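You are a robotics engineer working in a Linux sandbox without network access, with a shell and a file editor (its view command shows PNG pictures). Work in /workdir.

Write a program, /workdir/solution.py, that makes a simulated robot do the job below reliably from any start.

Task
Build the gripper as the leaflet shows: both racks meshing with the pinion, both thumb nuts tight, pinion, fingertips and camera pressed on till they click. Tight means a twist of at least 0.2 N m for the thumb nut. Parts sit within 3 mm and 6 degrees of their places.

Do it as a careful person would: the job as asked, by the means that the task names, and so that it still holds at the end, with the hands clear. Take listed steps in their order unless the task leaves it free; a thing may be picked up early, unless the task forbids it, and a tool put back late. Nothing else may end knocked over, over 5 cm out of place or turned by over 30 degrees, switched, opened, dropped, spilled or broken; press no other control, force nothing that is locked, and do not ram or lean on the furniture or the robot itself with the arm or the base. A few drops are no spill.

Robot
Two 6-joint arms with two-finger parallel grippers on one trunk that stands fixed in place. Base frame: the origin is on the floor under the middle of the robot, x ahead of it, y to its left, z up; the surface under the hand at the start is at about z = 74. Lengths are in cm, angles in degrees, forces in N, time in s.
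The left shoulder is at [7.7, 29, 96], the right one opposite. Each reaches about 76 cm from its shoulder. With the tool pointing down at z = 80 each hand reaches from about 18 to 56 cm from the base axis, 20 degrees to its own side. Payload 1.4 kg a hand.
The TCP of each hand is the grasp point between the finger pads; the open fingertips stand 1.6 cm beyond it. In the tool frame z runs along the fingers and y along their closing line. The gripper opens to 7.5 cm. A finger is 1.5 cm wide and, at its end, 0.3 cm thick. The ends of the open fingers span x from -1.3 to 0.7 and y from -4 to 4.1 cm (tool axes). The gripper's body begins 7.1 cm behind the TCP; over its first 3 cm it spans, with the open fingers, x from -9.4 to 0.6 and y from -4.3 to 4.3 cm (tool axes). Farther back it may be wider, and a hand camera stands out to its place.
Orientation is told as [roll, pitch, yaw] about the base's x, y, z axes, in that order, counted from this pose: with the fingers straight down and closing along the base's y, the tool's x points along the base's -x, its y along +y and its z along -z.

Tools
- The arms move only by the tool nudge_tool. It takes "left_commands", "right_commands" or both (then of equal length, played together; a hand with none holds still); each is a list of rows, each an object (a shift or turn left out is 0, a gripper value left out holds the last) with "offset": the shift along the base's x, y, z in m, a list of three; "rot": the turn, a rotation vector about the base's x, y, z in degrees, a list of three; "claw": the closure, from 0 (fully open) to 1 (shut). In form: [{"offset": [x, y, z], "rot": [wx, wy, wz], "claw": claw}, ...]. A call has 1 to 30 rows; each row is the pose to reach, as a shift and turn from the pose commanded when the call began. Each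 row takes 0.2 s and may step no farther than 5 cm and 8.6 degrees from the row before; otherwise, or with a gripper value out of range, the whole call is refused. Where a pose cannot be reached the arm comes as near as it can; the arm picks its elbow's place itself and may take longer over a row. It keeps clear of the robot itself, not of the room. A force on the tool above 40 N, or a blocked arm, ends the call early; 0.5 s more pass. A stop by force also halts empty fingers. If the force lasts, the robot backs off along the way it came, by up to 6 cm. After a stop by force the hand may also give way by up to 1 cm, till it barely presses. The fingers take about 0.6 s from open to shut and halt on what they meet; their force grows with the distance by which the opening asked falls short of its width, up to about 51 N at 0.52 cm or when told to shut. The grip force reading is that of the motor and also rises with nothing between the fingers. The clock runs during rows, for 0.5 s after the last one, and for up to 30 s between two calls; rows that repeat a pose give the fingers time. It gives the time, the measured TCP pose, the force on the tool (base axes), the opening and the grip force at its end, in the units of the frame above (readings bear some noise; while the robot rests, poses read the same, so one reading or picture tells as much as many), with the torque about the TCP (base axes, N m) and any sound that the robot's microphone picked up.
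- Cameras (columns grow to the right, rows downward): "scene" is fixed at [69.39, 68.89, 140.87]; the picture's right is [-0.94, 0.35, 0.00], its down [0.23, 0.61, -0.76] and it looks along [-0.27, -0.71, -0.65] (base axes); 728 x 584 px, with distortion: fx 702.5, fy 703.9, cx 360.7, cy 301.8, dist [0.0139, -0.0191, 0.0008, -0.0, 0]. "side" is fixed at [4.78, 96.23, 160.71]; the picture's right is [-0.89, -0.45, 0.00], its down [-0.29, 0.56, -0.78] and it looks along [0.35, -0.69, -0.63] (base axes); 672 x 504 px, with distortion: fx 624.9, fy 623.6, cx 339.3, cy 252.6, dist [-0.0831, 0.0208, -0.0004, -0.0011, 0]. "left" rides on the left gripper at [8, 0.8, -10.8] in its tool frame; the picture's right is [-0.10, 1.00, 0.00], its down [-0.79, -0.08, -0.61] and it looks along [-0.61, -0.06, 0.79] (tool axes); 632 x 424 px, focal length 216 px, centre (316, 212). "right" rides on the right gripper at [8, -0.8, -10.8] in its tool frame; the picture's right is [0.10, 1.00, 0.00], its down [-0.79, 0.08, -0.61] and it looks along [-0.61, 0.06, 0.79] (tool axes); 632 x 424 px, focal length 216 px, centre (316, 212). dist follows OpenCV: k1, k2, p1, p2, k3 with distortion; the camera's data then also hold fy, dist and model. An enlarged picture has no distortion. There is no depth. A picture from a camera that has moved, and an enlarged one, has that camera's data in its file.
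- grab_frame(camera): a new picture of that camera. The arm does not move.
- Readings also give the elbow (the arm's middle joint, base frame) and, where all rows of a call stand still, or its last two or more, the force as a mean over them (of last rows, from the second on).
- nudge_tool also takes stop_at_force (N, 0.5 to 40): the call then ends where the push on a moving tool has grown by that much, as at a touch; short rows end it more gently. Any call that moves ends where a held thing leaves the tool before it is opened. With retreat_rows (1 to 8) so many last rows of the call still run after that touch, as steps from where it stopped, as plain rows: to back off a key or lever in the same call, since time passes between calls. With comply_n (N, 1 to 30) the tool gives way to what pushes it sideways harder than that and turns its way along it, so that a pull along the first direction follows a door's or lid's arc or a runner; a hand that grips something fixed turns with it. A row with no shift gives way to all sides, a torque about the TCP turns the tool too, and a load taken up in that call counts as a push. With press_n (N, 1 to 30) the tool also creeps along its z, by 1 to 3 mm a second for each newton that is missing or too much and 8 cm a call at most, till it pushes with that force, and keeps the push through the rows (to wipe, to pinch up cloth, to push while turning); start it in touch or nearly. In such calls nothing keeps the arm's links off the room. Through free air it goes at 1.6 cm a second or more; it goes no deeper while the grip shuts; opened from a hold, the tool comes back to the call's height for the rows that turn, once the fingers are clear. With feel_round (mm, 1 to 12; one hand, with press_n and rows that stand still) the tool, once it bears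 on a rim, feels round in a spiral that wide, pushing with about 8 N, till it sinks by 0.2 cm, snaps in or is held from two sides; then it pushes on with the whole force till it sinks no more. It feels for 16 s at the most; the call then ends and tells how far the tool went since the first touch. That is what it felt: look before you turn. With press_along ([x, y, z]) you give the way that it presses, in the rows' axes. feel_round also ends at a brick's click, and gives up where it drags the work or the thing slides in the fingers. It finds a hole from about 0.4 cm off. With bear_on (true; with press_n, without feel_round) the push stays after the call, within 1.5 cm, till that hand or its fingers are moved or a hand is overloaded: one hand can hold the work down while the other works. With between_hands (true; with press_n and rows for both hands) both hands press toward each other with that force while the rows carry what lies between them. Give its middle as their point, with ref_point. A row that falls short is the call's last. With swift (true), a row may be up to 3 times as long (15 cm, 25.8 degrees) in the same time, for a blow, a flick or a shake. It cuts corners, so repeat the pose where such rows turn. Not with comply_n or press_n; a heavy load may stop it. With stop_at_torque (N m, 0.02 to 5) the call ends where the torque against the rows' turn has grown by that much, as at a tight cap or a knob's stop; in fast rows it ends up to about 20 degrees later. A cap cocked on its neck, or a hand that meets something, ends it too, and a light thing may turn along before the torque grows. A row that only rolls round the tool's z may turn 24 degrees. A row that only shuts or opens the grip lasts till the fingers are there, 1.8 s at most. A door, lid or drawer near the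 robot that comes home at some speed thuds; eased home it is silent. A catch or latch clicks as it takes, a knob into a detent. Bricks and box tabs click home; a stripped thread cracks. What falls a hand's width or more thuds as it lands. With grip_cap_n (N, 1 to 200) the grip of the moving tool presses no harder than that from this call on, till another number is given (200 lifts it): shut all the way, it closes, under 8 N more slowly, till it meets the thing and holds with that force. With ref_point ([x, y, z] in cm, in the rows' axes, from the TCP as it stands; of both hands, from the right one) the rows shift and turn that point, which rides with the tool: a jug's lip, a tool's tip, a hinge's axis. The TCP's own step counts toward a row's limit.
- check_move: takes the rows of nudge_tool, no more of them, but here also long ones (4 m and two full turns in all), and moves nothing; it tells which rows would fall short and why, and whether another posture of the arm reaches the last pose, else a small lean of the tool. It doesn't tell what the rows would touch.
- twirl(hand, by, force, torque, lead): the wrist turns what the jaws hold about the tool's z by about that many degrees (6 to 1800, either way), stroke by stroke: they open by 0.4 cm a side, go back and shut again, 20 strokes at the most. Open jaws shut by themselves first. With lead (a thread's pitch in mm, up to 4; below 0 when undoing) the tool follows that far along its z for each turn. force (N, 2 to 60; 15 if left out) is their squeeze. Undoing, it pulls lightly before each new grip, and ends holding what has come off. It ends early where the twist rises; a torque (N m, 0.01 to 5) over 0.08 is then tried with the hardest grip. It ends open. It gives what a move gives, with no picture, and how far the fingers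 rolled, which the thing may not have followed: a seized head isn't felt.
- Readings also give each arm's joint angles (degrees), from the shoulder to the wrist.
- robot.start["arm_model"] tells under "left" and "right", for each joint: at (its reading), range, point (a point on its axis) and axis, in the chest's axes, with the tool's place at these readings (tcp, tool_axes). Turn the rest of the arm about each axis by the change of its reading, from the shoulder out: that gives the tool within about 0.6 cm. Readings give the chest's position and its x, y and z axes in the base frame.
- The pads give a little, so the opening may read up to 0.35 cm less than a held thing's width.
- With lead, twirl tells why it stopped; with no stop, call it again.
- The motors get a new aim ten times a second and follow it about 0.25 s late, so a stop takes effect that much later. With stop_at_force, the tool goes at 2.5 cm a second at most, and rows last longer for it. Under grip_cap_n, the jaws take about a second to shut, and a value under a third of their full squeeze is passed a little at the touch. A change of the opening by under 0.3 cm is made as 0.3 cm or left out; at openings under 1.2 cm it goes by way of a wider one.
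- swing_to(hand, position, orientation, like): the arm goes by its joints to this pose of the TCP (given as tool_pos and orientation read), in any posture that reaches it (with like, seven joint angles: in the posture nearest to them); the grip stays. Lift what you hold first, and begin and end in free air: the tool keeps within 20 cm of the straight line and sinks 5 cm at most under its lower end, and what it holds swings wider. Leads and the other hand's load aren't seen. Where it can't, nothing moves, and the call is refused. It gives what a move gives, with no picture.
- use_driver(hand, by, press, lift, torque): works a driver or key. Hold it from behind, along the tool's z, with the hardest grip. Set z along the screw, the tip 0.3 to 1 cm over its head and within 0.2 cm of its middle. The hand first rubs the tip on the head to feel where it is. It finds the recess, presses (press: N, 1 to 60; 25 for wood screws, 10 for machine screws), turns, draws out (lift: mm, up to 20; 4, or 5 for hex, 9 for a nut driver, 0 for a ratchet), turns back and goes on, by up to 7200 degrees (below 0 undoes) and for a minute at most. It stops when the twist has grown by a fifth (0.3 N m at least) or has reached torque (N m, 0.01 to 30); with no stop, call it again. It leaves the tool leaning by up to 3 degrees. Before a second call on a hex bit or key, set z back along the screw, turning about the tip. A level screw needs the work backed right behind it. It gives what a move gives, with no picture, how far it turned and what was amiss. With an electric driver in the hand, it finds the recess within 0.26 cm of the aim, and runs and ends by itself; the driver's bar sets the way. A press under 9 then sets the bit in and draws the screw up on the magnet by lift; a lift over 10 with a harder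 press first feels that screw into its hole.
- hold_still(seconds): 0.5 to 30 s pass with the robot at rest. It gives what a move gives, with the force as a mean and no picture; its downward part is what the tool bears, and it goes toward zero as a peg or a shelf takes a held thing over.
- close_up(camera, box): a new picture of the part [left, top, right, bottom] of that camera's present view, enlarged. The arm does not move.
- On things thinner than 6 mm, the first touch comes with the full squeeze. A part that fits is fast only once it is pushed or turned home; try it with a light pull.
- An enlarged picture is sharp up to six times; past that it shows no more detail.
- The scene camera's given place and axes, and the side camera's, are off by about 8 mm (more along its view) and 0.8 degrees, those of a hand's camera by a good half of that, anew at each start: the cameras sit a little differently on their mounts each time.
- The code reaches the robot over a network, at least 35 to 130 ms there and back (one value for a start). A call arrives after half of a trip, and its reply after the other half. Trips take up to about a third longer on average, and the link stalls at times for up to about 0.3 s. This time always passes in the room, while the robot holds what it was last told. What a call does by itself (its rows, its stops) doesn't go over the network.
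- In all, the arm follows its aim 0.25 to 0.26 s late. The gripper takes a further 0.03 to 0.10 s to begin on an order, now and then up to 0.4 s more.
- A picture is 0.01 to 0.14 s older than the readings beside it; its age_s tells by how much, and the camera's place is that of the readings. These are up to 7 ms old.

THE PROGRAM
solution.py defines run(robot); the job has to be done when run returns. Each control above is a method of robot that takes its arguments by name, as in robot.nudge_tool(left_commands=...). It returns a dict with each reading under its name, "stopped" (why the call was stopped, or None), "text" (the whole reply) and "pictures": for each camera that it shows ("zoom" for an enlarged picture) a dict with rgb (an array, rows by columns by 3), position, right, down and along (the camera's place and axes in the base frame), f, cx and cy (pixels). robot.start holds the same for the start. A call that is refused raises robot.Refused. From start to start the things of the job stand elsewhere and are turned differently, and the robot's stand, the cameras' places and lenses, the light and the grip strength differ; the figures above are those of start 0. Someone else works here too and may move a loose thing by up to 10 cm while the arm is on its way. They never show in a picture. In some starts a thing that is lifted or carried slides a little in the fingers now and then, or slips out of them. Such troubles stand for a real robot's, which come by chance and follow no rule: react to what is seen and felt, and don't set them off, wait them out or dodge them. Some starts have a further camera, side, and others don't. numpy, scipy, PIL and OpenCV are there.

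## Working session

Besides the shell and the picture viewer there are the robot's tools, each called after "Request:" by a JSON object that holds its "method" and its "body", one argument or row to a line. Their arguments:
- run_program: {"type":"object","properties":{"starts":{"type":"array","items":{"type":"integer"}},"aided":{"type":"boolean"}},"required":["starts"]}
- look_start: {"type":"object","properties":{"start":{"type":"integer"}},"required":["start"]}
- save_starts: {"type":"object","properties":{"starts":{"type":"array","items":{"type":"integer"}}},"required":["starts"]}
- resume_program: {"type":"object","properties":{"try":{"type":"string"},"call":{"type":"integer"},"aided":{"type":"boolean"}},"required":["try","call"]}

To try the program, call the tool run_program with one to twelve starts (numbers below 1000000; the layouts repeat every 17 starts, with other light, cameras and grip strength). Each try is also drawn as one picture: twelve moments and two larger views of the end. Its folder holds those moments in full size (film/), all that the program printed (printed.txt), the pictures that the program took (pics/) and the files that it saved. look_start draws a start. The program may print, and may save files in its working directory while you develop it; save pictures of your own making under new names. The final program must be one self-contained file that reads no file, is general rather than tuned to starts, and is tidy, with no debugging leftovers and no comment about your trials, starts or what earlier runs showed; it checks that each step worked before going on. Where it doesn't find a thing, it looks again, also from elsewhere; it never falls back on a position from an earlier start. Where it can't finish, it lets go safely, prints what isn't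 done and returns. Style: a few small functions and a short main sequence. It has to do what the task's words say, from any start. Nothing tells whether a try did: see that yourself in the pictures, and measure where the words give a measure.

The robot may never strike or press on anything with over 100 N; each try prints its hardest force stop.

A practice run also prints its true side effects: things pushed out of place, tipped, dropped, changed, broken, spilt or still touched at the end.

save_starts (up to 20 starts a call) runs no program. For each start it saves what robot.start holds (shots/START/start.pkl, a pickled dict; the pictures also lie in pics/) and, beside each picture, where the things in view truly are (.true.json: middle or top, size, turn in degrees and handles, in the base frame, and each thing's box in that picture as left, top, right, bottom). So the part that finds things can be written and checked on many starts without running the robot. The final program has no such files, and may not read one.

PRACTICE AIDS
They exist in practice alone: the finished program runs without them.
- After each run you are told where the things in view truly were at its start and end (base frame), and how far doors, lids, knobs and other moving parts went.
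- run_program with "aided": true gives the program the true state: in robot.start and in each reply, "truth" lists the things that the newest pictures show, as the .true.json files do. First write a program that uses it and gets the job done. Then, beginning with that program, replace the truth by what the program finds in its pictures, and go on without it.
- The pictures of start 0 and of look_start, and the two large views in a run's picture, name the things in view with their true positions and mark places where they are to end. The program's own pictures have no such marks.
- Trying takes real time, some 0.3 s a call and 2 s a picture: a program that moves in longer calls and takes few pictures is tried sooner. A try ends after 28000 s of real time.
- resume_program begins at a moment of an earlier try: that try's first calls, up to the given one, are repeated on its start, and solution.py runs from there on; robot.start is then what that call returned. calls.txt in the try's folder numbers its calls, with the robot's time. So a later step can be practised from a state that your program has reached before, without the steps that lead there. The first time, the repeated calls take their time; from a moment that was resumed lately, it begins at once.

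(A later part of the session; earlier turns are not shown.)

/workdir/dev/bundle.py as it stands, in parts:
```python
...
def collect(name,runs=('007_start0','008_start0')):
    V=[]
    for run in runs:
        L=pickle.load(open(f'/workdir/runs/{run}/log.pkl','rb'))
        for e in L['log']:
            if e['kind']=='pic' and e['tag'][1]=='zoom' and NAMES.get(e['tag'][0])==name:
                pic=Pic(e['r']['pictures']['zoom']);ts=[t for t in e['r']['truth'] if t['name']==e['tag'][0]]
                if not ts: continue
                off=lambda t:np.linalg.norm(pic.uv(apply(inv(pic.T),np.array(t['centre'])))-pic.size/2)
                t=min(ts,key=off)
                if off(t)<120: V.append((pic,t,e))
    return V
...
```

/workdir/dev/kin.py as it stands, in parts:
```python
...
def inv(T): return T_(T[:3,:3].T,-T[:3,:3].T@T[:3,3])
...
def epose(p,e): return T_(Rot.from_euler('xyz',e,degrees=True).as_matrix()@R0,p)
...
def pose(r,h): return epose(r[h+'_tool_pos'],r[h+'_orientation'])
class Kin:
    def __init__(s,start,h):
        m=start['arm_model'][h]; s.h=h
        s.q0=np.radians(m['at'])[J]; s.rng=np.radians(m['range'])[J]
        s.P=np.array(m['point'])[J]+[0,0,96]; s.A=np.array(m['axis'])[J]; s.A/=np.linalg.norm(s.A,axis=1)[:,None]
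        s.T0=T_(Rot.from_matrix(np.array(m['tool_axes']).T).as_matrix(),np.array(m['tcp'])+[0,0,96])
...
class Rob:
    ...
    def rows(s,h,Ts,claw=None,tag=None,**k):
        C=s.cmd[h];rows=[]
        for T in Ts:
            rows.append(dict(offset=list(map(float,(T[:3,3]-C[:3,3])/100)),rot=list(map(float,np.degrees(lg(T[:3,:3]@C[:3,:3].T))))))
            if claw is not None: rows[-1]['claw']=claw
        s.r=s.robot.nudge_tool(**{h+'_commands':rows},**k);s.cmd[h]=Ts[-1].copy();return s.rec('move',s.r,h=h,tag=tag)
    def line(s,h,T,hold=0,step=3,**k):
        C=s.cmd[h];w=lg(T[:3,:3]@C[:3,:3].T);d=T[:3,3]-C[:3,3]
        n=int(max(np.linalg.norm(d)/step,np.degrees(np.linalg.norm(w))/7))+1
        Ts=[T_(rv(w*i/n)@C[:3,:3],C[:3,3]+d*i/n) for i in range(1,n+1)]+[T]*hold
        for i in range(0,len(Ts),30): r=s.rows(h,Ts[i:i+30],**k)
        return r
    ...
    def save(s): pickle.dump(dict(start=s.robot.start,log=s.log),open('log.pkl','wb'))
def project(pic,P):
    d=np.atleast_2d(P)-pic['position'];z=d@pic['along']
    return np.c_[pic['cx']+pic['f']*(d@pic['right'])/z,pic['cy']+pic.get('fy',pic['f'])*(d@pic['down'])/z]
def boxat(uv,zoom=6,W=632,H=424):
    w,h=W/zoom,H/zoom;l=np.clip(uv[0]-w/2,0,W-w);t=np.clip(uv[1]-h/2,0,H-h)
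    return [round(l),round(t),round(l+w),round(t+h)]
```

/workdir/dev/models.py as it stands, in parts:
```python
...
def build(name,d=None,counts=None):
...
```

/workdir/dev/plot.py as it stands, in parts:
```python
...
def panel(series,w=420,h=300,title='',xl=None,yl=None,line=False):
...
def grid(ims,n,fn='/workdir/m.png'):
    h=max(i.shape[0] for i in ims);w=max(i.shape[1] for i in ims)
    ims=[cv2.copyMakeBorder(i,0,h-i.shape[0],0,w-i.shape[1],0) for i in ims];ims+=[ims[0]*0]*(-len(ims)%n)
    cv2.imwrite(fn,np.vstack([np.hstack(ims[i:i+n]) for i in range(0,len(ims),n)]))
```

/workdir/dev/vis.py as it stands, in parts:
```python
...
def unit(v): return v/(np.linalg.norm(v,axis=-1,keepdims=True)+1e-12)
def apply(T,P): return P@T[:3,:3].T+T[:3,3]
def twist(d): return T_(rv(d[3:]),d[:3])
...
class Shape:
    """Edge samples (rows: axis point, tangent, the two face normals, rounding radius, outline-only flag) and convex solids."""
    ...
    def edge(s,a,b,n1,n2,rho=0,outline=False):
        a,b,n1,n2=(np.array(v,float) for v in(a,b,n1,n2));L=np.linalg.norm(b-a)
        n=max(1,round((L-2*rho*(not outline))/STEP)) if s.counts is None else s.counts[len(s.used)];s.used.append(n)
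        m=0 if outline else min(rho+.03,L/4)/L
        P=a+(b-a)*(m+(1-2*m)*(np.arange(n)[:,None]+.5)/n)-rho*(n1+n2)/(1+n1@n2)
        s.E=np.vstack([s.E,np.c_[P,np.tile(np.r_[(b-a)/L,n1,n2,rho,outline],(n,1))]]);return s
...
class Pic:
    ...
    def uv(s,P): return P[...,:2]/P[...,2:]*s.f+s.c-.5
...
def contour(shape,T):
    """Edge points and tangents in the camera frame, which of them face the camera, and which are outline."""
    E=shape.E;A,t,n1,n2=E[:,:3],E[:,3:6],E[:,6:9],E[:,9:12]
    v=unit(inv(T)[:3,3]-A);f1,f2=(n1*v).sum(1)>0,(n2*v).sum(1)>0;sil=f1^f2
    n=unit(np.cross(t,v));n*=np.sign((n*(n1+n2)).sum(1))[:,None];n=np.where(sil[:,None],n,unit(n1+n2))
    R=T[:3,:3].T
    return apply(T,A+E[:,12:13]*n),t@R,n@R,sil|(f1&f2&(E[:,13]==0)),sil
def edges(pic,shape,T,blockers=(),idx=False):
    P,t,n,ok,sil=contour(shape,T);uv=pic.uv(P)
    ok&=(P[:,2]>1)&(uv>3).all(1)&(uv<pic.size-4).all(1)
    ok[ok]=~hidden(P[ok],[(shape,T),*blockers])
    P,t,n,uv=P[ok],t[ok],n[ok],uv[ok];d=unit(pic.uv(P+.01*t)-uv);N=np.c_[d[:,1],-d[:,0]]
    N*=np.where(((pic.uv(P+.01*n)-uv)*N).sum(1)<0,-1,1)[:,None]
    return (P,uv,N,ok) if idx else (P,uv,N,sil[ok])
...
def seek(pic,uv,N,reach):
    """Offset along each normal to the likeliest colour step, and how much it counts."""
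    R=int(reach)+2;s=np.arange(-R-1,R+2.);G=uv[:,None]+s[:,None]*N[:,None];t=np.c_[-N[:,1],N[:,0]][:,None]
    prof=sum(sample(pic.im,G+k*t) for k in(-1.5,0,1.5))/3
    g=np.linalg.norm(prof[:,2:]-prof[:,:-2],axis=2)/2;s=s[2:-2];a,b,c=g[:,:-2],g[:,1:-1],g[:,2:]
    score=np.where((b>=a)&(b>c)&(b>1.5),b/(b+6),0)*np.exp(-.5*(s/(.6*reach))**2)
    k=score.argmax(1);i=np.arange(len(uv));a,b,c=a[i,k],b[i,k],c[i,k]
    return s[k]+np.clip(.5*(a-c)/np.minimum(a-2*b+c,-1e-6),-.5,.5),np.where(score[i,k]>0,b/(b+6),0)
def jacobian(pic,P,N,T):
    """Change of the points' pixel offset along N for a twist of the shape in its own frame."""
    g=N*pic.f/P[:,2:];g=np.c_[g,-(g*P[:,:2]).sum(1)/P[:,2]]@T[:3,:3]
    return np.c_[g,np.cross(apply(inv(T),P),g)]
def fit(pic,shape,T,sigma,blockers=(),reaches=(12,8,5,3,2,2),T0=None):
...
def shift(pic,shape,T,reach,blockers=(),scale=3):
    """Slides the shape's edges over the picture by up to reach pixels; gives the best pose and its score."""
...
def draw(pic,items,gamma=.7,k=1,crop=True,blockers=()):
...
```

Request:
{"method": "run_program", "body": {
  "starts": [0,8],
  "aided": true
}}

```text
start 0: the program ran to its end; ended at 224 s after 204 calls; force stops 0; side effects: none; picture: runs/009_start0/film.png
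truly, at the start (base frame, cm): gripper body middle [48.7, 13.7, 77.8], turned -6.0 degrees; servo middle [28.4, 26.9, 76.2], turned 175.0 degrees; ball bearing middle [43.9, 23.8, 75.5], turned -61.0 degrees; cover plate middle [42.3, -5.3, 75.7], turned 12.0 degrees; gear rack middle [62.2, 8.8, 76.4], turned 173.0 degrees; black spacer middle [62.6, 23.7, 75.1], turned 83.0 degrees; gripper finger middle [44.4, -17.9, 77.0], turned 67.0 degrees; gear rack middle [38.5, 37.7, 76.4], turned 85.0 degrees; black spacer middle [48.1, 28.9, 75.1], turned -94.0 degrees; gripper finger middle [56.6, -5.5, 77.0], turned 88.0 degrees; brass pinion middle [32.0, 0.2, 74.9], turned -159.0 degrees; thumb nut middle [34.0, 10.2, 74.6], turned -147.0 degrees; rubber fingertip middle [37.3, -14.3, 74.7], turned -119.0 degrees; thumb nut middle [63.0, -6.6, 74.6], turned 66.0 degrees; rubber fingertip middle [47.9, -31.1, 74.7], turned -46.0 degrees; wrist camera middle [38.3, 20.7, 74.8], turned 76.0 degrees
truly, at the end (base frame, cm): gripper body middle [48.7, 13.7, 77.8], turned -6.0 degrees; servo middle [28.4, 26.9, 76.2], turned 175.0 degrees; ball bearing middle [43.9, 23.8, 75.5], turned -61.0 degrees; cover plate middle [42.3, -5.3, 75.7], turned 12.0 degrees; gear rack middle [62.2, 8.8, 76.4], turned 173.0 degrees; black spacer middle [62.6, 23.7, 75.1], turned 83.0 degrees; gripper finger middle [44.4, -17.9, 77.0], turned 67.0 degrees; gear rack middle [38.5, 37.7, 76.4], turned 85.0 degrees; black spacer middle [48.1, 28.9, 75.1], turned -94.0 degrees; gripper finger middle [56.6, -5.5, 77.0], turned 88.0 degrees; brass pinion middle [32.0, 0.2, 74.9], turned -159.0 degrees; thumb nut middle [34.0, 10.2, 74.6], turned -147.0 degrees; rubber fingertip middle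 [37.3, -14.3, 74.7], turned -119.0 degrees; thumb nut middle [63.0, -6.6, 74.6], turned 66.0 degrees; rubber fingertip middle [47.9, -31.1, 74.7], turned -46.0 degrees; wrist camera middle [38.3, 20.7, 74.8], turned 76.0 degrees

start 8: the program ran to its end; ended at 240 s after 204 calls; force stops 0; side effects: none; picture: runs/009_start8/film.png
truly, at the start (base frame, cm): gripper body middle [37.3, 6.3, 77.8], turned 4.0 degrees; servo middle [27.2, 42.0, 76.2], turned -148.0 degrees; ball bearing middle [36.4, 27.1, 75.5], turned -89.0 degrees; cover plate middle [34.9, -5.3, 75.7], turned -28.0 degrees; gear rack middle [44.6, 34.1, 76.4], turned 119.0 degrees; black spacer middle [43.9, 28.3, 75.1], turned 85.0 degrees; gripper finger middle [49.1, 19.6, 77.0], turned 173.0 degrees; gear rack middle [30.6, 17.2, 76.4], turned -115.0 degrees; black spacer middle [59.5, 41.2, 75.1], turned 173.0 degrees; gripper finger middle [31.1, -16.3, 77.0], turned -160.0 degrees; brass pinion middle [44.2, 20.6, 74.9], turned -44.0 degrees; thumb nut middle [49.9, -26.1, 74.6], turned 84.0 degrees; rubber fingertip middle [34.8, -27.2, 74.7], turned -103.0 degrees; thumb nut middle [53.1, -8.0, 74.6], turned 50.0 degrees; rubber fingertip middle [47.8, -13.4, 74.7], turned 111.0 degrees; wrist camera middle [38.6, 17.4, 74.8], turned 110.0 degrees
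truly, at the end (base frame, cm): gripper body middle [37.3, 6.3, 77.8], turned 4.0 degrees; servo middle [27.2, 42.0, 76.2], turned -148.0 degrees; ball bearing middle [36.4, 27.1, 75.5], turned -89.0 degrees; cover plate middle [34.9, -5.3, 75.7], turned -28.0 degrees; gear rack middle [44.6, 34.1, 76.4], turned 119.0 degrees; black spacer middle [43.9, 28.3, 75.1], turned 85.0 degrees; gripper finger middle [49.1, 19.6, 77.0], turned 173.0 degrees; gear rack middle [30.6, 17.2, 76.4], turned -115.0 degrees; black spacer middle [59.5, 41.2, 75.1], turned 173.0 degrees; gripper finger middle [31.1, -16.3, 77.0], turned -160.0 degrees; brass pinion middle [44.2, 20.6, 74.9], turned -44.0 degrees; thumb nut middle [49.9, -26.1, 74.6], turned 84.0 degrees; rubber fingertip middle [34.8, -27.2, 74.7], turned -103.0 degrees; thumb nut middle [53.1, -8.0, 74.6], turned 50.0 degrees; rubber fingertip middle [47.8, -13.4, 74.7], turned 111.0 degrees; wrist camera middle [38.6, 17.4, 74.8], turned 110.0 degrees
```

```bash
cd /workdir/dev; cat > cal.py <<'EOF'
import sys,pickle;from models import *;from kin import Kin,pose
np.set_printoptions(precision=2,suppress=True,linewidth=200)
s=build('body')
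for run in sys.argv[1:]:
    L=pickle.load(open(f'/workdir/runs/{run}/log.pkl','rb'));K={h:Kin(L['start'],h) for h in('left','right')}
    t=[t for t in L['start']['truth'] if t['name']=='gripper body'][0]
    B=T_(rv(np.radians(t['yaw'])*Z),[*t['centre'][:2],74])@T_(p=[0,.95,0]);out=[]
    for e in L['log']:
        if e['kind']!='pic': continue
        pic=Pic(e['r']['pictures']['zoom']);T0=inv(pic.T)@B;C=[]
        for a in(-6,-3,0,3,6):
            for dz in(-1,0,1):
                T=T0@T_(rv(np.radians(a)*Z));T[:3,3]*=1+dz*.05;C.append(shift(pic,s,T,90,scale=6))
        C.sort(key=lambda c:-c[1])
        T,q=max((fit(pic,s,T,[1,1,1,.1,.1,.1],reaches=(20,14,10,8,5,3,2,2)) for T,_ in C[:3]),key=lambda c:c[1])
        h=e['cam'];out.append(dict(h=h,T=T,score=q,q=K[h].q(e['state']),read=pic.T,tool=pose(e['state'],h),n=len(edges(pic,s,T)[0]),cmd=e['cmd'][h]))
    print(run,np.array([o['score'] for o in out]))
    pickle.dump((dict(arm_model=L['start']['arm_model']),B,out),open(f'/tmp/cal_{run}.pkl','wb'))
EOF
python3 cal.py 009_start0 009_start8
cat > cal2.py <<'EOF'
import sys,pickle;from models import *;from kin import Kin,pose
from scipy.optimize import least_squares
np.set_printoptions(precision=2,suppress=True,linewidth=200)
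for run in sys.argv[1:]:
  st,B,out=pickle.load(open(f'/tmp/cal_{run}.pkl','rb'))
  for h in('left','right'):
    k=Kin(st,h);O=[o for o in out if o['h']==h and o['score']>.5 and o['n']>300]
    X=inv(O[0]['tool'])@O[0]['read']
    raw=np.array([np.r_[(lambda D:np.r_[D[:3,3],np.degrees(lg(D[:3,:3]))])(inv(o['tool'])@B@inv(o['T'])@inv(X))] for o in O])
    print(run,h,len(O),'raw mean',raw.mean(0),'sd',raw.std(0))
    def grav(q):
        F,Jm=k.fk(q,True);ax=Jm[3:].T;com=apply(F,np.array([-4.4,0,-14.]))
        g=(Jm[:3].T+np.cross(ax,com-F[:3,3]))[:,2];return -g/np.array([40,40,30,10,10,10])
    G=np.array([grav(o['q']) for o in O])
    for mode in('mount','off','off+grav','off+gain','off+gain+grav'):
        def res(x):
            R=[]
            for o,g in zip(O,G):
                q=o['q']+(mode!='mount')*x[:6]+('grav' in mode)*x[15:21]*g+('gain' in mode)*x[21:27]*(o['q']-np.radians([20,30,80,70,90,20]))
                D=inv(k.fk(q)@X@twist(x[6:12])@inv(X))@T_(rv(x[14]*Z),[0,0,0])@T_(p=[x[12],x[13],0])@B@inv(o['T'])@inv(X)
                R.append(np.r_[D[:3,3],lg(D[:3,:3])*10])
            return np.r_[np.ravel(R),x[:6]*2,x[6:9]/4,x[9:12]*10,x[12:14],x[14]*20,x[15:]*.5]
        o=least_squares(res,np.zeros(27),loss='soft_l1',f_scale=.2);r=o.fun[:-27].reshape(-1,6)*[1,1,1,5.73,5.73,5.73];x=o.x
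        print('  ',mode,'rms',r.std(0),'off',np.degrees(x[:6]),*(['mount',x[6:9],np.degrees(x[9:12])] if mode=='off+grav' else []),*(['grav',np.degrees(x[15:21])] if 'grav' in mode else []),*(['gain%',100*x[21:]] if 'gain' in mode else []))
EOF
python3 cal2.py 009_start0 009_start8
```

```text
009_start0 [0.75 0.83 0.7  0.69 0.68 0.81 0.67 0.84 0.84 0.83 0.81 0.74 0.72 0.78 0.74 0.76 0.82 0.79 0.79 0.81 0.85 0.83 0.81 0.81 0.81 0.72 0.87 0.8  0.79 0.81 0.7  0.84 0.84 0.84 0.85 0.84 0.8  0.83 0.83
 0.81 0.78 0.85 0.81 0.82 0.82 0.82 0.84 0.83 0.84 0.83 0.7  0.8  0.74 0.74 0.72 0.72 0.72 0.74 0.74 0.73 0.69 0.75 0.76 0.77 0.75 0.73 0.72 0.7  0.72 0.74 0.78 0.72 0.75 0.76 0.77 0.72 0.72 0.74
 0.77 0.77 0.76 0.73 0.77 0.78 0.77 0.77 0.77 0.73 0.75 0.72 0.7  0.75 0.77 0.76 0.77 0.79 0.75 0.78 0.77 0.77]
009_start8 [0.75 0.83 0.72 0.69 0.72 0.7  0.8  0.76 0.77 0.77 0.86 0.82 0.82 0.81 0.83 0.82 0.79 0.83 0.82 0.83 0.81 0.88 0.86 0.85 0.85 0.81 0.79 0.78 0.78 0.78 0.89 0.8  0.72 0.72 0.73 0.86 0.82 0.81 0.8
 0.81 0.81 0.82 0.8  0.8  0.79 0.84 0.78 0.87 0.88 0.87 0.71 0.73 0.65 0.67 0.66 0.69 0.58 0.63 0.61 0.53 0.76 0.74 0.71 0.73 0.72 0.66 0.82 0.76 0.78 0.75 0.79 0.8  0.67 0.69 0.69 0.77 0.71 0.69
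 0.71 0.72 0.64 0.69 0.69 0.69 0.7  0.7  0.71 0.73 0.73 0.75 0.8  0.8  0.76 0.75 0.75 0.76 0.77 0.79 0.79 0.79]
009_start0 left 50 raw mean [-0.79  0.18  0.14 -1.66 -1.8   3.78] sd [0.48 0.43 0.5  2.15 2.03 0.61]
   mount rms [0.27 0.3  0.46 2.15 2.04 0.61] off [0. 0. 0. 0. 0. 0.]
   off rms [0.25 0.29 0.38 0.57 0.72 0.22] off [ 2.93  0.39 -0.57 -2.96  1.21 -2.9 ]
   off+grav rms [0.25 0.29 0.38 0.59 0.7  0.22] off [ 2.79 -0.38 -0.11 -2.78  1.19 -2.92] mount [ 0.07 -0.05  0.59] [-0.51  0.2   0.26] grav [-0.    0.5  -0.47  0.66  1.69 -0.01]
   off+gain rms [0.25 0.28 0.38 0.57 0.68 0.21] off [ 2.83  0.08 -0.4  -2.95  1.18 -2.9 ] gain% [-0.16 -0.48 -0.89 -1.46 -0.89  0.05]
   off+gain+grav rms [0.25 0.28 0.36 0.57 0.67 0.21] off [ 2.82 -2.13  1.63 -2.97  1.18 -2.9 ] grav [-0.    2.31 -2.42  0.75  0.42 -0.  ] gain% [-0.11 -2.66 -0.97 -1.31 -0.75  0.06]
009_start0 right 50 raw mean [ 0.68 -0.28  0.24  0.17  1.92  1.21] sd [0.77 0.63 0.42 1.95 1.69 1.06]
   mount rms [0.52 0.34 0.44 1.97 1.68 1.04] off [0. 0. 0. 0. 0. 0.]
   off rms [0.51 0.24 0.4  0.49 0.96 0.2 ] off [-1.22  0.63 -0.21  2.66  0.76  0.66]
   off+grav rms [0.51 0.24 0.39 0.48 0.94 0.22] off [-1.28 -0.34  1.31  2.33  0.64  0.65] mount [-0.06 -0.08 -0.05] [-0.18 -0.05  0.03] grav [ 0.    0.67 -1.68  1.69  1.92 -0.  ]
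   off+gain rms [0.5  0.23 0.38 0.5  0.97 0.22] off [-0.59  1.33 -1.67  3.33  0.67  0.57] gain% [-1.33  1.2   1.17 -0.4  -0.36  0.03]
   off+gain+grav rms [0.5  0.23 0.38 0.49 0.96 0.21] off [-0.65  2.29 -2.98  3.41  0.67  0.57] grav [-0.   -1.04  1.53  0.53  5.54  0.  ] gain% [-1.14  2.4   1.57  0.74  1.53  0.01]
009_start8 left 50 raw mean [-0.13  0.19  0.49  0.22 -0.08  2.12] sd [0.38 0.25 0.12 0.94 1.01 0.39]
   mount rms [0.1  0.15 0.12 0.94 1.01 0.39] off [0. 0. 0. 0. 0. 0.]
   off rms [0.09 0.08 0.05 0.21 0.28 0.18] off [ 0.71  0.06  0.27 -1.58 -0.73 -2.04]
   off+grav rms [0.08 0.07 0.05 0.16 0.21 0.18] off [ 0.6  -0.79 -0.2  -1.31 -0.71 -2.06] mount [ 0.19 -0.23  0.49] [ 0.42 -0.02 -0.02] grav [ 0.    0.54  0.57  0.67  2.52 -0.  ]
   off+gain rms [0.08 0.07 0.06 0.18 0.25 0.18] off [ 0.59 -0.29  0.62 -1.67 -0.74 -2.02] gain% [-0.03 -0.19 -0.66 -1.06 -0.69  0.06]
   off+gain+grav rms [0.08 0.07 0.05 0.16 0.19 0.18] off [ 0.61 -1.87  1.05 -1.44 -0.71 -2.02] grav [ 0.    1.7  -0.75  1.45  3.   -0.02] gain% [-0.08 -1.38 -0.08  0.81  0.42  0.08]
009_start8 right 50 raw mean [-0.7  -0.77  0.59  0.93  1.76  0.32] sd [0.61 0.35 0.31 1.17 1.51 0.75]
   mount rms [0.16 0.2  0.2  1.19 1.5  0.74] off [0. 0. 0. 0. 0. 0.]
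   off rms [0.12 0.1  0.14 0.38 0.41 0.25] off [-1.52  0.28  0.62  1.83  0.34 -0.32]
   off+grav rms [0.11 0.09 0.14 0.31 0.36 0.24] off [-1.36  0.37 -1.41  1.92  0.32 -0.32] mount [-0.28  0.53  0.7 ] [0.31 0.23 0.3 ] grav [ 0.   -0.05  2.    0.62  0.53 -0.17]
   off+gain rms [0.12 0.08 0.14 0.34 0.36 0.25] off [-1.16  0.51  0.54  1.47  0.34 -0.31] gain% [-0.66 -1.79 -1.35 -1.62  0.04  0.08]
   off+gain+grav rms [0.11 0.09 0.14 0.29 0.35 0.26] off [-1.03 -2.14  1.21  1.61  0.31 -0.32] grav [ 0.    2.8  -1.12  1.84  4.31 -0.25] gain% [-0.77 -3.57 -0.42  0.56  1.68  0.14]
```

```bash
cd /workdir/dev; cat > cal3.py <<'EOF'
import sys,pickle;from models import *;from kin import Kin,pose;from plot import *
from scipy.optimize import least_squares
np.set_printoptions(precision=2,suppress=True,linewidth=200)
ims=[]
for run,h in(('009_start0','left'),('009_start0','right'),('009_start8','right')):
    st,B,out=pickle.load(open(f'/tmp/cal_{run}.pkl','rb'))
    k=Kin(st,h);O=[o for o in out if o['h']==h];X=inv(O[0]['tool'])@O[0]['read']
    def dq(x): return np.array([k.ik(T_(p=[*x[6:8],0])@B@inv(o['T'])@inv(X@twist(x[:6])),o['q'])-o['q'] for o in O])
    f=lambda x:(lambda d:np.r_[(d-d.mean(0)).ravel()*57,x[:3]*.5,x[3:6]*30,x[6:]*5])(dq(x))
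    x=least_squares(f,np.zeros(8),max_nfev=8).x;d=np.degrees(dq(x));Q=np.degrees([o['q'] for o in O]);print(x,d.std(0))
    lag=np.degrees([k.ik(o['cmd'],o['q'])-o['q'] for o in O])
    for j in range(6): ims.append(panel([(Q[m,j],d[m,j]) for m in(lag[:,j]>0,lag[:,j]<=0)],300,250,f'{run[4:]} {h} j{j}'))
    i=[i for i in range(len(O)-2) if np.allclose(O[i]['cmd'],O[i+2]['cmd'])];print('reversal',np.mean([d[n+1]-d[n+2] for n in i],0),np.std([d[n+1]-d[n+2] for n in i],0))
grid(ims,6)
EOF
python3 cal3.py
```

```text
[ 0.13 -0.23  0.68 -0.01  0.01  0.    1.17  0.01] [0.19 0.47 1.64 0.54 0.18 0.16]
reversal [-0.2   0.05 -0.01 -0.   -0.11 -0.04] [0.1  0.16 0.32 0.19 0.11 0.06]
[-0.24  0.17 -0.19 -0.    0.    0.   -0.17 -0.01] [0.21 0.39 1.42 0.51 0.21 0.22]
reversal [-0.29  0.01  0.13 -0.16 -0.07 -0.08] [0.05 0.12 0.18 0.13 0.06 0.07]
[-0.35  0.7   0.58  0.01  0.01  0.01 -0.28 -0.11] [0.22 0.27 0.36 0.24 0.14 0.29]
reversal [-0.34  0.07 -0.02 -0.04 -0.07 -0.1 ] [0.08 0.07 0.18 0.15 0.13 0.11]
```

View /workdir/m.png

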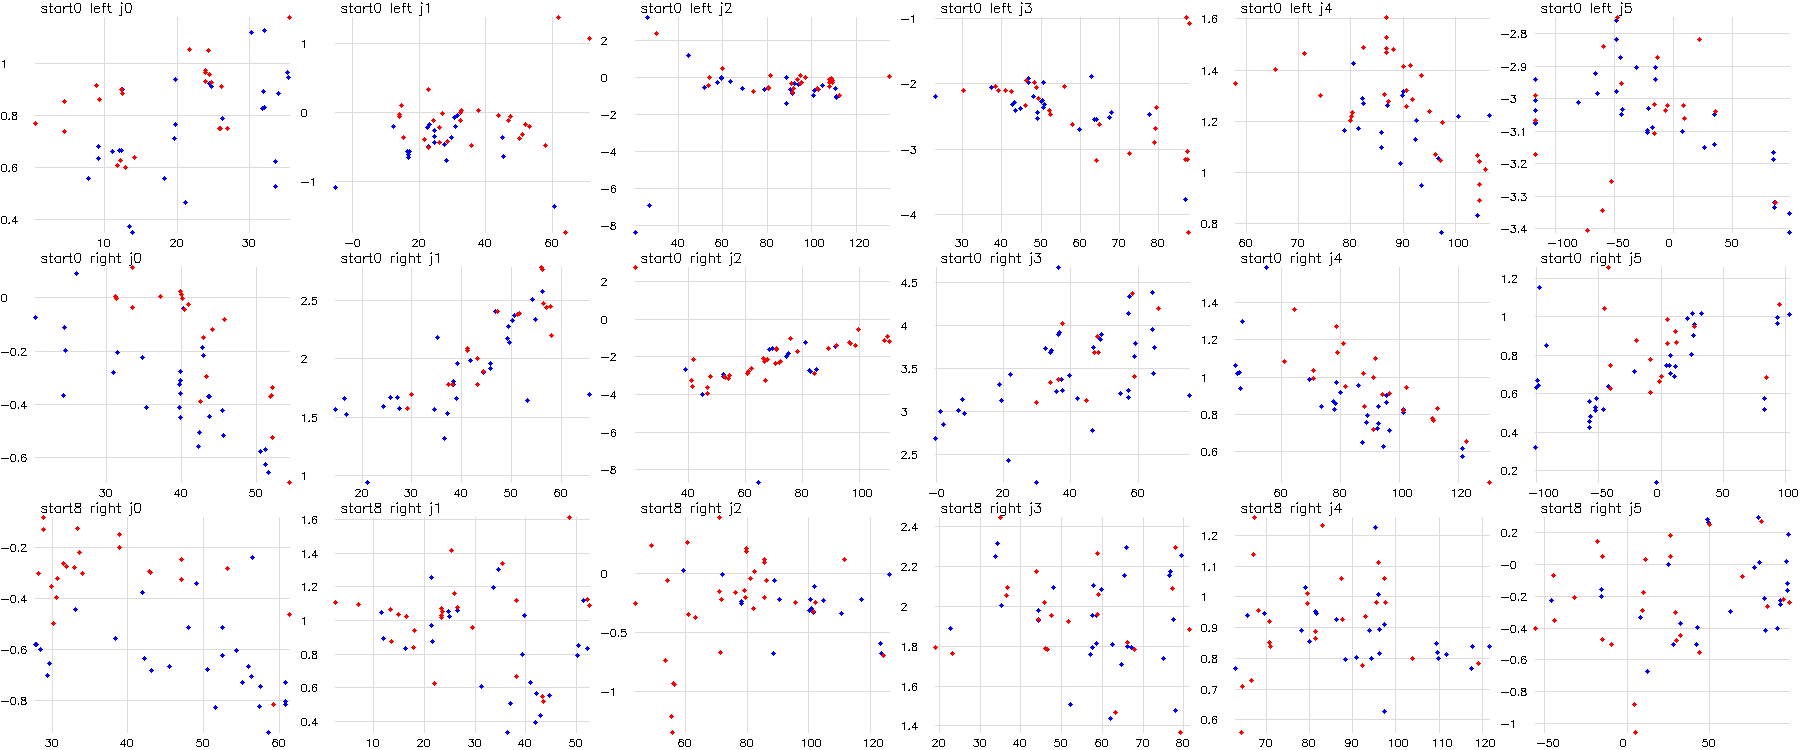

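```bash
cd /workdir
cat > solution.py <<'EOF'
import sys; sys.path.insert(0,'/workdir/dev')
from kin import *
def run(robot):
    b=Rob(robot)
    b.line('right',epose([30,-22,90],[0,0,0]));b.line('left',epose([42,36,88],[0,0,0]))
    for h in('left','right'):
        for cl in(0,.3,.6,.8,1):
            b.rows(h,[b.cmd[h]]*4,claw=cl);b.pic(h,[158,160,474,372],tag=('own',cl))
    sc=robot.start['pictures']['scene']
    b.line('left',epose([52,30,100],[0,0,0]),claw=.6)
    for e in([0,0,-20],[0,0,70],[0,0,-110],[-40,0,-20]):
        b.line('left',epose([52,30,100],e),hold=1)
        b.pic('scene',boxat(project(sc,(pose(b.r,'left')@[-2,0,-4,1])[:3])[0],3,728,584),tag=('scene',0))
    b.save()
EOF
```

```text
(no output)
```

Request:
{"method": "run_program", "body": {
  "starts": [0]
}}

```text
start 0: the program ran to its end; ended at 33 s after 31 calls; force stops 0; side effects: none; picture: runs/010_start0/film.png
truly, at the start (base frame, cm): gripper body middle [48.7, 13.7, 77.8], turned -6.0 degrees; servo middle [28.4, 26.9, 76.2], turned 175.0 degrees; ball bearing middle [43.9, 23.8, 75.5], turned -61.0 degrees; cover plate middle [42.3, -5.3, 75.7], turned 12.0 degrees; gear rack middle [62.2, 8.8, 76.4], turned 173.0 degrees; black spacer middle [62.6, 23.7, 75.1], turned 83.0 degrees; gripper finger middle [44.4, -17.9, 77.0], turned 67.0 degrees; gear rack middle [38.5, 37.7, 76.4], turned 85.0 degrees; black spacer middle [48.1, 28.9, 75.1], turned -94.0 degrees; gripper finger middle [56.6, -5.5, 77.0], turned 88.0 degrees; brass pinion middle [32.0, 0.2, 74.9], turned -159.0 degrees; thumb nut middle [34.0, 10.2, 74.6], turned -147.0 degrees; rubber fingertip middle [37.3, -14.3, 74.7], turned -119.0 degrees; thumb nut middle [63.0, -6.6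, 74.6], turned 66.0 degrees; rubber fingertip middle [47.9, -31.1, 74.7], turned -46.0 degrees; wrist camera middle [38.3, 20.7, 74.8], turned 76.0 degrees
truly, at the end (base frame, cm): gripper body middle [48.7, 13.7, 77.8], turned -6.0 degrees; servo middle [28.4, 26.9, 76.2], turned 175.0 degrees; ball bearing middle [43.9, 23.8, 75.5], turned -61.0 degrees; cover plate middle [42.3, -5.3, 75.7], turned 12.0 degrees; gear rack middle [62.2, 8.8, 76.4], turned 173.0 degrees; black spacer middle [62.6, 23.7, 75.1], turned 83.0 degrees; gripper finger middle [44.4, -17.9, 77.0], turned 67.0 degrees; gear rack middle [38.5, 37.7, 76.4], turned 85.0 degrees; black spacer middle [48.1, 28.9, 75.1], turned -94.0 degrees; gripper finger middle [56.6, -5.5, 77.0], turned 88.0 degrees; brass pinion middle [32.0, 0.2, 74.9], turned -159.0 degrees; thumb nut middle [34.0, 10.2, 74.6], turned -147.0 degrees; rubber fingertip middle [37.3, -14.3, 74.7], turned -119.0 degrees; thumb nut middle [63.0, -6.6, 74.6], turned 66.0 degrees; rubber fingertip middle [47.9, -31.1, 74.7], turned -46.0 degrees; wrist camera middle [38.3, 20.7, 74.8], turned 76.0 degrees
```

```bash
cd /workdir/dev; python3 - <<'EOF'
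from vis import *;import pickle;from plot import grid
L=pickle.load(open('/workdir/runs/010_start0/log.pkl','rb'));P=[e for e in L['log'] if e['kind']=='pic']
print([(e['state'][e['cam']+'_finger_gap']) for e in P[:10]])
g=lambda e:(255*(e['r']['pictures']['zoom']['rgb'][...,::-1]/255.)**.5).astype(np.uint8)
grid([g(P[0]),g(P[2]),g(P[8])]+[cv2.resize(g(e),(528,424),interpolation=cv2.INTER_AREA) for e in P[10:13]],3)
EOF
```

```text
[7.5, 5.29, 2.99, 1.5, 0.0, 7.5, 5.29, 2.99, 1.5, 0.0]
```

View /workdir/m.png

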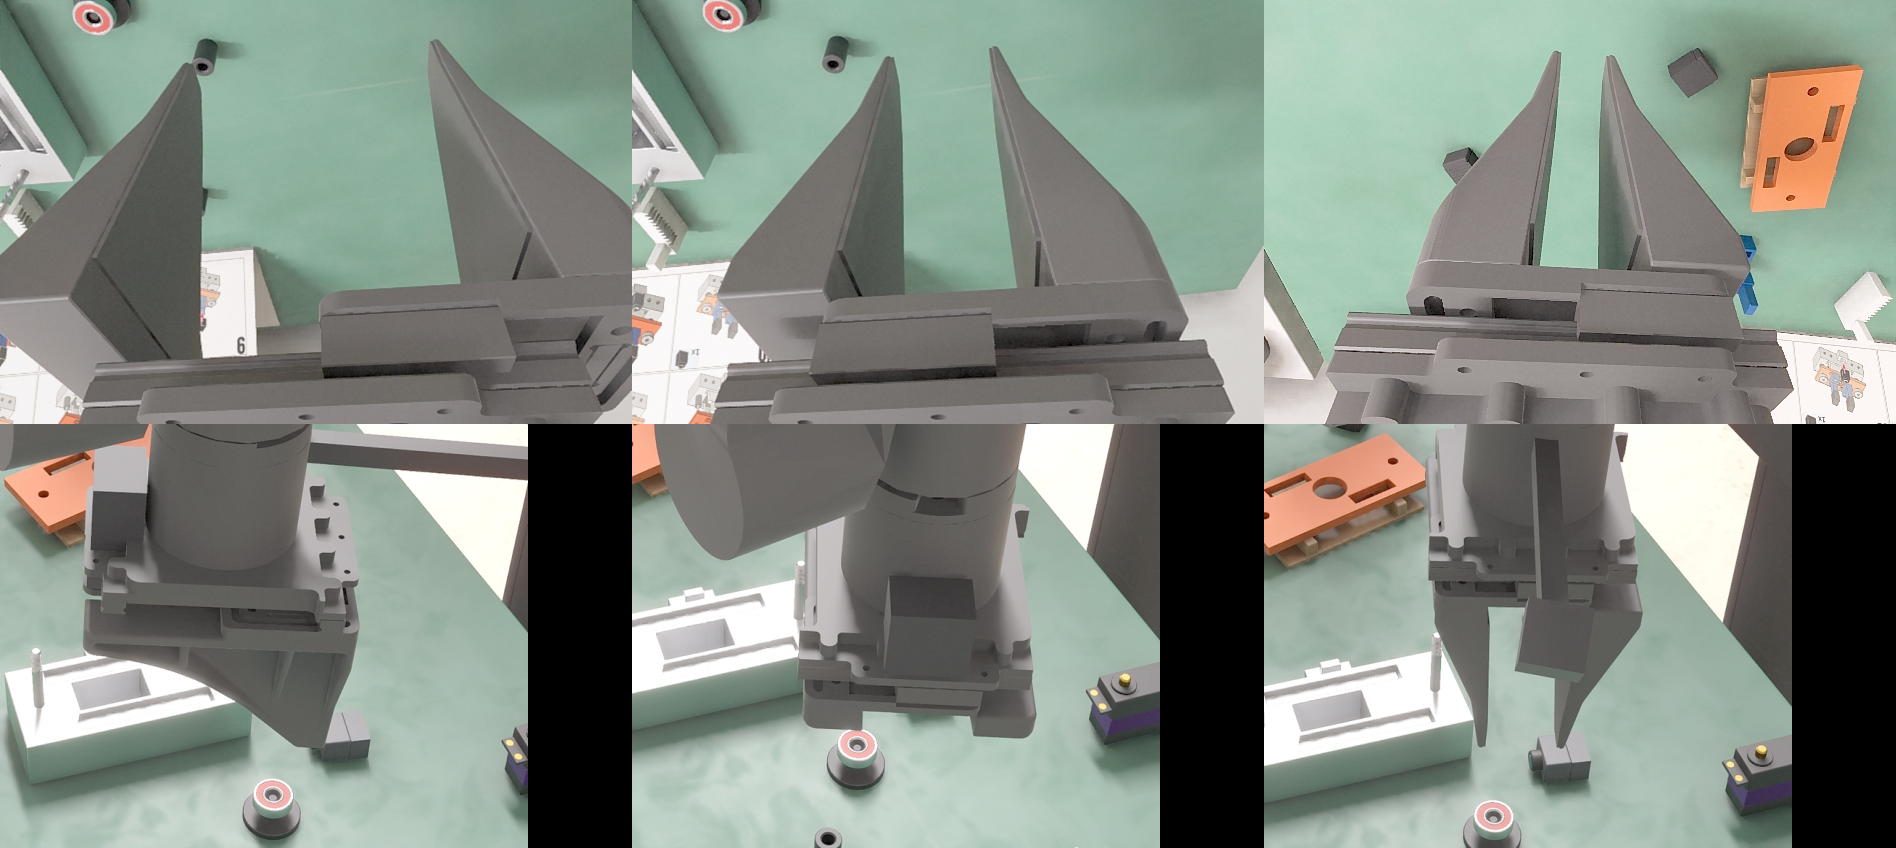

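```bash
cd /workdir/dev; cat > a6.py <<'EOF'
from vis import *;import pickle;from kin import pose
np.set_printoptions(precision=2,suppress=True,linewidth=200)
L=pickle.load(open('/workdir/runs/010_start0/log.pkl','rb'));P=[e for e in L['log'] if e['kind']=='pic']
pics=[Pic(e['r']['pictures']['zoom']) for e in P];X=inv(pose(P[0]['state'],'left'))@pics[0].T;print(X)
print(inv(pose(P[5]['state'],'right'))@pics[5].T)
def ray(i,uv): return X[:3,3],X[:3,:3]@pics[i].ray(uv)
def tri(sg,a,b):
    A=np.zeros((3,3));y=np.zeros(3)
    for i,uv,g in((0,a,7.5),(2,(b[0]-632,b[1]),2.99)):
        c,d=ray(i,uv);d=unit(d);M=np.eye(3)-np.outer(d,d);A+=M;y+=M@(c-[0,sg*g/2,0])
    return np.linalg.solve(A,y)
for n,sg,a,b in[('tip',-1,(186,63),(887,57)),('knee',-1,(162,105),(861,102)),('padtop',-1,(95,258),(842,252)),('base',-1,(72,298),(824,291)),('tip',1,(438,40),(997,47)),('knee',1,(480,90),(1027,97)),('out',1,(615,192),(1135,200)),('padtop',1,(530,233),(1039,241))]: print(n,sg,tri(sg,a,b))
for sg,Q in((-1,[(193,63),(196,68),(201,92),(201,190),(200,280),(199,355),(95,258),(150,140)]),(1,[(432,41),(429,48),(429,75),(444,190),(461,282),(530,233),(470,115)])):
    print([np.round((lambda c,d:c+d*(sg*3.75-c[1])/d[1])(*ray(0,q)),2)[[0,2]].tolist() for q in Q])
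EOF
python3 a6.py
```

```text
[[ -0.1   -0.79  -0.61   8.  ]
 [  1.    -0.08  -0.06   0.82]
 [ -0.    -0.61   0.79 -10.76]
 [  0.     0.     0.     1.  ]]
[[  0.1   -0.79  -0.61   7.98]
 [  1.     0.08   0.06  -0.8 ]
 [  0.    -0.61   0.79 -10.76]
 [  0.     0.     0.     1.  ]]
tip -1 [ 0.93 -0.3   1.06]
knee -1 [-0.32 -1.34  0.52]
padtop -1 [ 1.   -0.37 -6.01]
base -1 [ 0.77 -0.63 -6.66]
tip 1 [1.01 0.21 1.  ]
knee 1 [ 0.81  0.79 -1.43]
out 1 [ 0.55  2.53 -4.87]
padtop 1 [ 0.86  0.36 -5.93]
[[1.02, 0.86], [0.76, 0.97], [-0.04, 0.75], [-2.04, -1.72], [-3.62, -3.83], [-4.8, -5.43], [1.52, -6.36], [1.45, -3.19]]
[[1.06, 0.91], [0.63, 1.22], [-0.24, 0.96], [-2.53, -1.94], [-3.6, -4.32], [1.65, -6.45], [1.39, -3.08]]
```

```bash
cd /workdir/dev; cat >> models.py <<'EOF'
JAW=dict(z0=1.0,f0=1.0,f1=1.1,f2=1.1,b0=-.2,b1=-2.1,b2=-3.7,zk=-1.4,t0=.25,t1=.8,t2=2.3,o0=1.0,o1=.85,o2=.6)
if os.path.exists('/workdir/dev/jaw.json'): JAW=json.load(open('/workdir/dev/jaw.json'))
def jaws(gap,d=None,counts=None):
    d=type('d',(),d or JAW);s=Shape();s.counts=counts
    for k in(1,-1):
        P=lambda x,t,z:np.array([x,k*(gap/2+t),z])
        zs=(d.z0,d.zk,-4.3);F=[P(x,0,z) for x,z in zip((d.f0,d.f1,d.f2),zs)];B=[P(x,0,z) for x,z in zip((d.b0,d.b1,d.b2),zs)]
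        O=[P(x,t,z) for x,t,z in zip((d.o0,d.o1,d.o2),(d.t0,d.t1,d.t2),zs)];pad=[0,-k,0]
        for i in(0,1):
            s.edge(B[i],B[i+1],pad,[-.8,0,.6]).edge(F[i],F[i+1],pad,[1,0,0],outline=True).edge(O[i],O[i+1],[1,0,0],unit(np.array([-.1,k,.4])))
            s.solids.append(np.array([*F[i:i+2],*O[i:i+2],*B[i:i+2],B[i]+[0,k*.2,0],B[i+1]+[0,k*.5,0]]))
        s.edge(F[0],B[0],pad,Z).edge(F[0],O[0],[1,0,0],Z)
    return s
EOF
cat > jawfit.py <<'EOF'
from models import *;import pickle;from kin import pose;from plot import grid
np.set_printoptions(precision=2,suppress=True,linewidth=200)
L=pickle.load(open('/workdir/runs/010_start0/log.pkl','rb'));E=[e for e in L['log'] if e['kind']=='pic'][:10]
V=[(Pic(e['r']['pictures']['zoom']),e['state'][e['cam']+'_finger_gap'],e['cam']) for e in E]
X={h:inv(V[i][0].T)@pose(E[i]['state'],h) for h,i in(('left',0),('right',5))};X0=dict(X);d=dict(JAW);keys=list(d);n=len(keys)
X['right']=shift(V[5][0],jaws(7.5),X['right'],40)[0]
for reach in(20,16,12,10,8,6,5,4,3,3,2,2,2):
    H=np.diag([1/.3**2]*n+([1/.4**2]*3+[1/.007**2]*3)*2);g=np.zeros(n+12)
    for o,h in((n,'left'),(n+6,'right')): Dd=inv(X[h])@X0[h];g[o:o+6]=H[o:o+6,o:o+6]@np.r_[Dd[:3,3],lg(Dd[:3,:3])]
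    for pic,gap,h in V:
        s=jaws(gap,d);T=X[h];P,uv,N,ok=edges(pic,s,T,idx=True);r,w=seek(pic,uv,N,reach);w=w/(1+(r/(.6*reach))**2)**2/(1+.3*reach)**2
        A=np.zeros((len(P),n+12));A[:,:n]=np.array([((pic.uv(contour(jaws(gap,{**d,k:d[k]+1e-3},s.used),T)[0][ok])-uv)*N).sum(1)/1e-3 for k in keys]).T
        o=n+6*(h=='right');A[:,o:o+6]=jacobian(pic,P,N,T);H+=A.T@(A*w[:,None]);g+=A.T@(w*r)
    x=np.linalg.solve(H,g)
    for k,v in zip(keys,x): d[k]+=v
    X={'left':X['left']@twist(x[n:n+6]),'right':X['right']@twist(x[n+6:])}
print({k:round(v,2) for k,v in d.items()})
for h in X: Dd=inv(X0[h])@X[h];print(h,Dd[:3,3],np.degrees(lg(Dd[:3,:3])))
grid([draw(V[i][0],[(jaws(V[i][1],d),X[V[i][2]])],.5,crop=False)[:300] for i in(0,3,7)],3)
s=jaws(7.5,d);M=[]
for st in range(17):
    S=pickle.load(open(f'/workdir/shots/{st}/start.pkl','rb'))
    for h in X:
        pic=Pic(S['pictures'][h]);T0=inv(pic.T)@pose(S,h);T,_=shift(pic,s,T0,20,scale=2);T,q=fit(pic,s,T,[.5]*3+[.01]*3,T0=T0,reaches=(8,6,5,3,2,2));Dd=inv(T0)@T;M.append([q,*Dd[:3,3],*np.degrees(lg(Dd[:3,:3]))])
M=np.array(M);print(M[:,0]);G=M[M[:,0]>.55];print('mean',G.mean(0),'sd',G.std(0),'absmax',np.abs(G-G.mean(0)).max(0))
m=G.mean(0)
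for k in d:
    if k[0] in'fbo': d[k]+=m[1]
    if k[0]=='z': d[k]+=m[3]
print({k:round(v,2) for k,v in d.items()});json.dump({k:round(v,3) for k,v in d.items()},open('/tmp/jaw.json','w'))
EOF
python3 jawfit.py
```

```text
{'z0': np.float64(1.22), 'f0': np.float64(0.94), 'f1': np.float64(1.05), 'f2': np.float64(-1.06), 'b0': np.float64(-0.26), 'b1': np.float64(-2.25), 'b2': np.float64(-3.91), 'zk': np.float64(-1.5), 't0': np.float64(0.26), 't1': np.float64(0.76), 't2': np.float64(1.91), 'o0': np.float64(0.99), 'o1': np.float64(0.96), 'o2': np.float64(0.97)}
left [ 0.06 -0.06 -0.25] [ 0.23  0.15 -0.39]
right [-0.45  0.07  0.49] [ 0.23 -0.11 -0.18]
[0.77 0.84 0.68 0.76 0.81 0.83 0.75 0.76 0.81 0.77 0.76 0.82 0.73 0.83 0.81 0.83 0.79 0.79 0.73 0.81 0.81 0.79 0.82 0.73 0.76 0.75 0.8  0.74 0.71 0.82 0.67 0.81 0.75 0.82]
mean [ 0.78 -0.33 -0.06  0.23  0.13 -0.13 -0.06] sd [0.04 0.38 0.31 0.39 0.21 0.17 0.13] absmax [0.11 0.78 0.62 0.73 0.57 0.37 0.35]
{'z0': np.float64(1.45), 'f0': np.float64(0.61), 'f1': np.float64(0.72), 'f2': np.float64(-1.39), 'b0': np.float64(-0.59), 'b1': np.float64(-2.57), 'b2': np.float64(-4.24), 'zk': np.float64(-1.27), 't0': np.float64(0.26), 't1': np.float64(0.76), 't2': np.float64(1.91), 'o0': np.float64(0.66), 'o1': np.float64(0.64), 'o2': np.float64(0.64)}
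```

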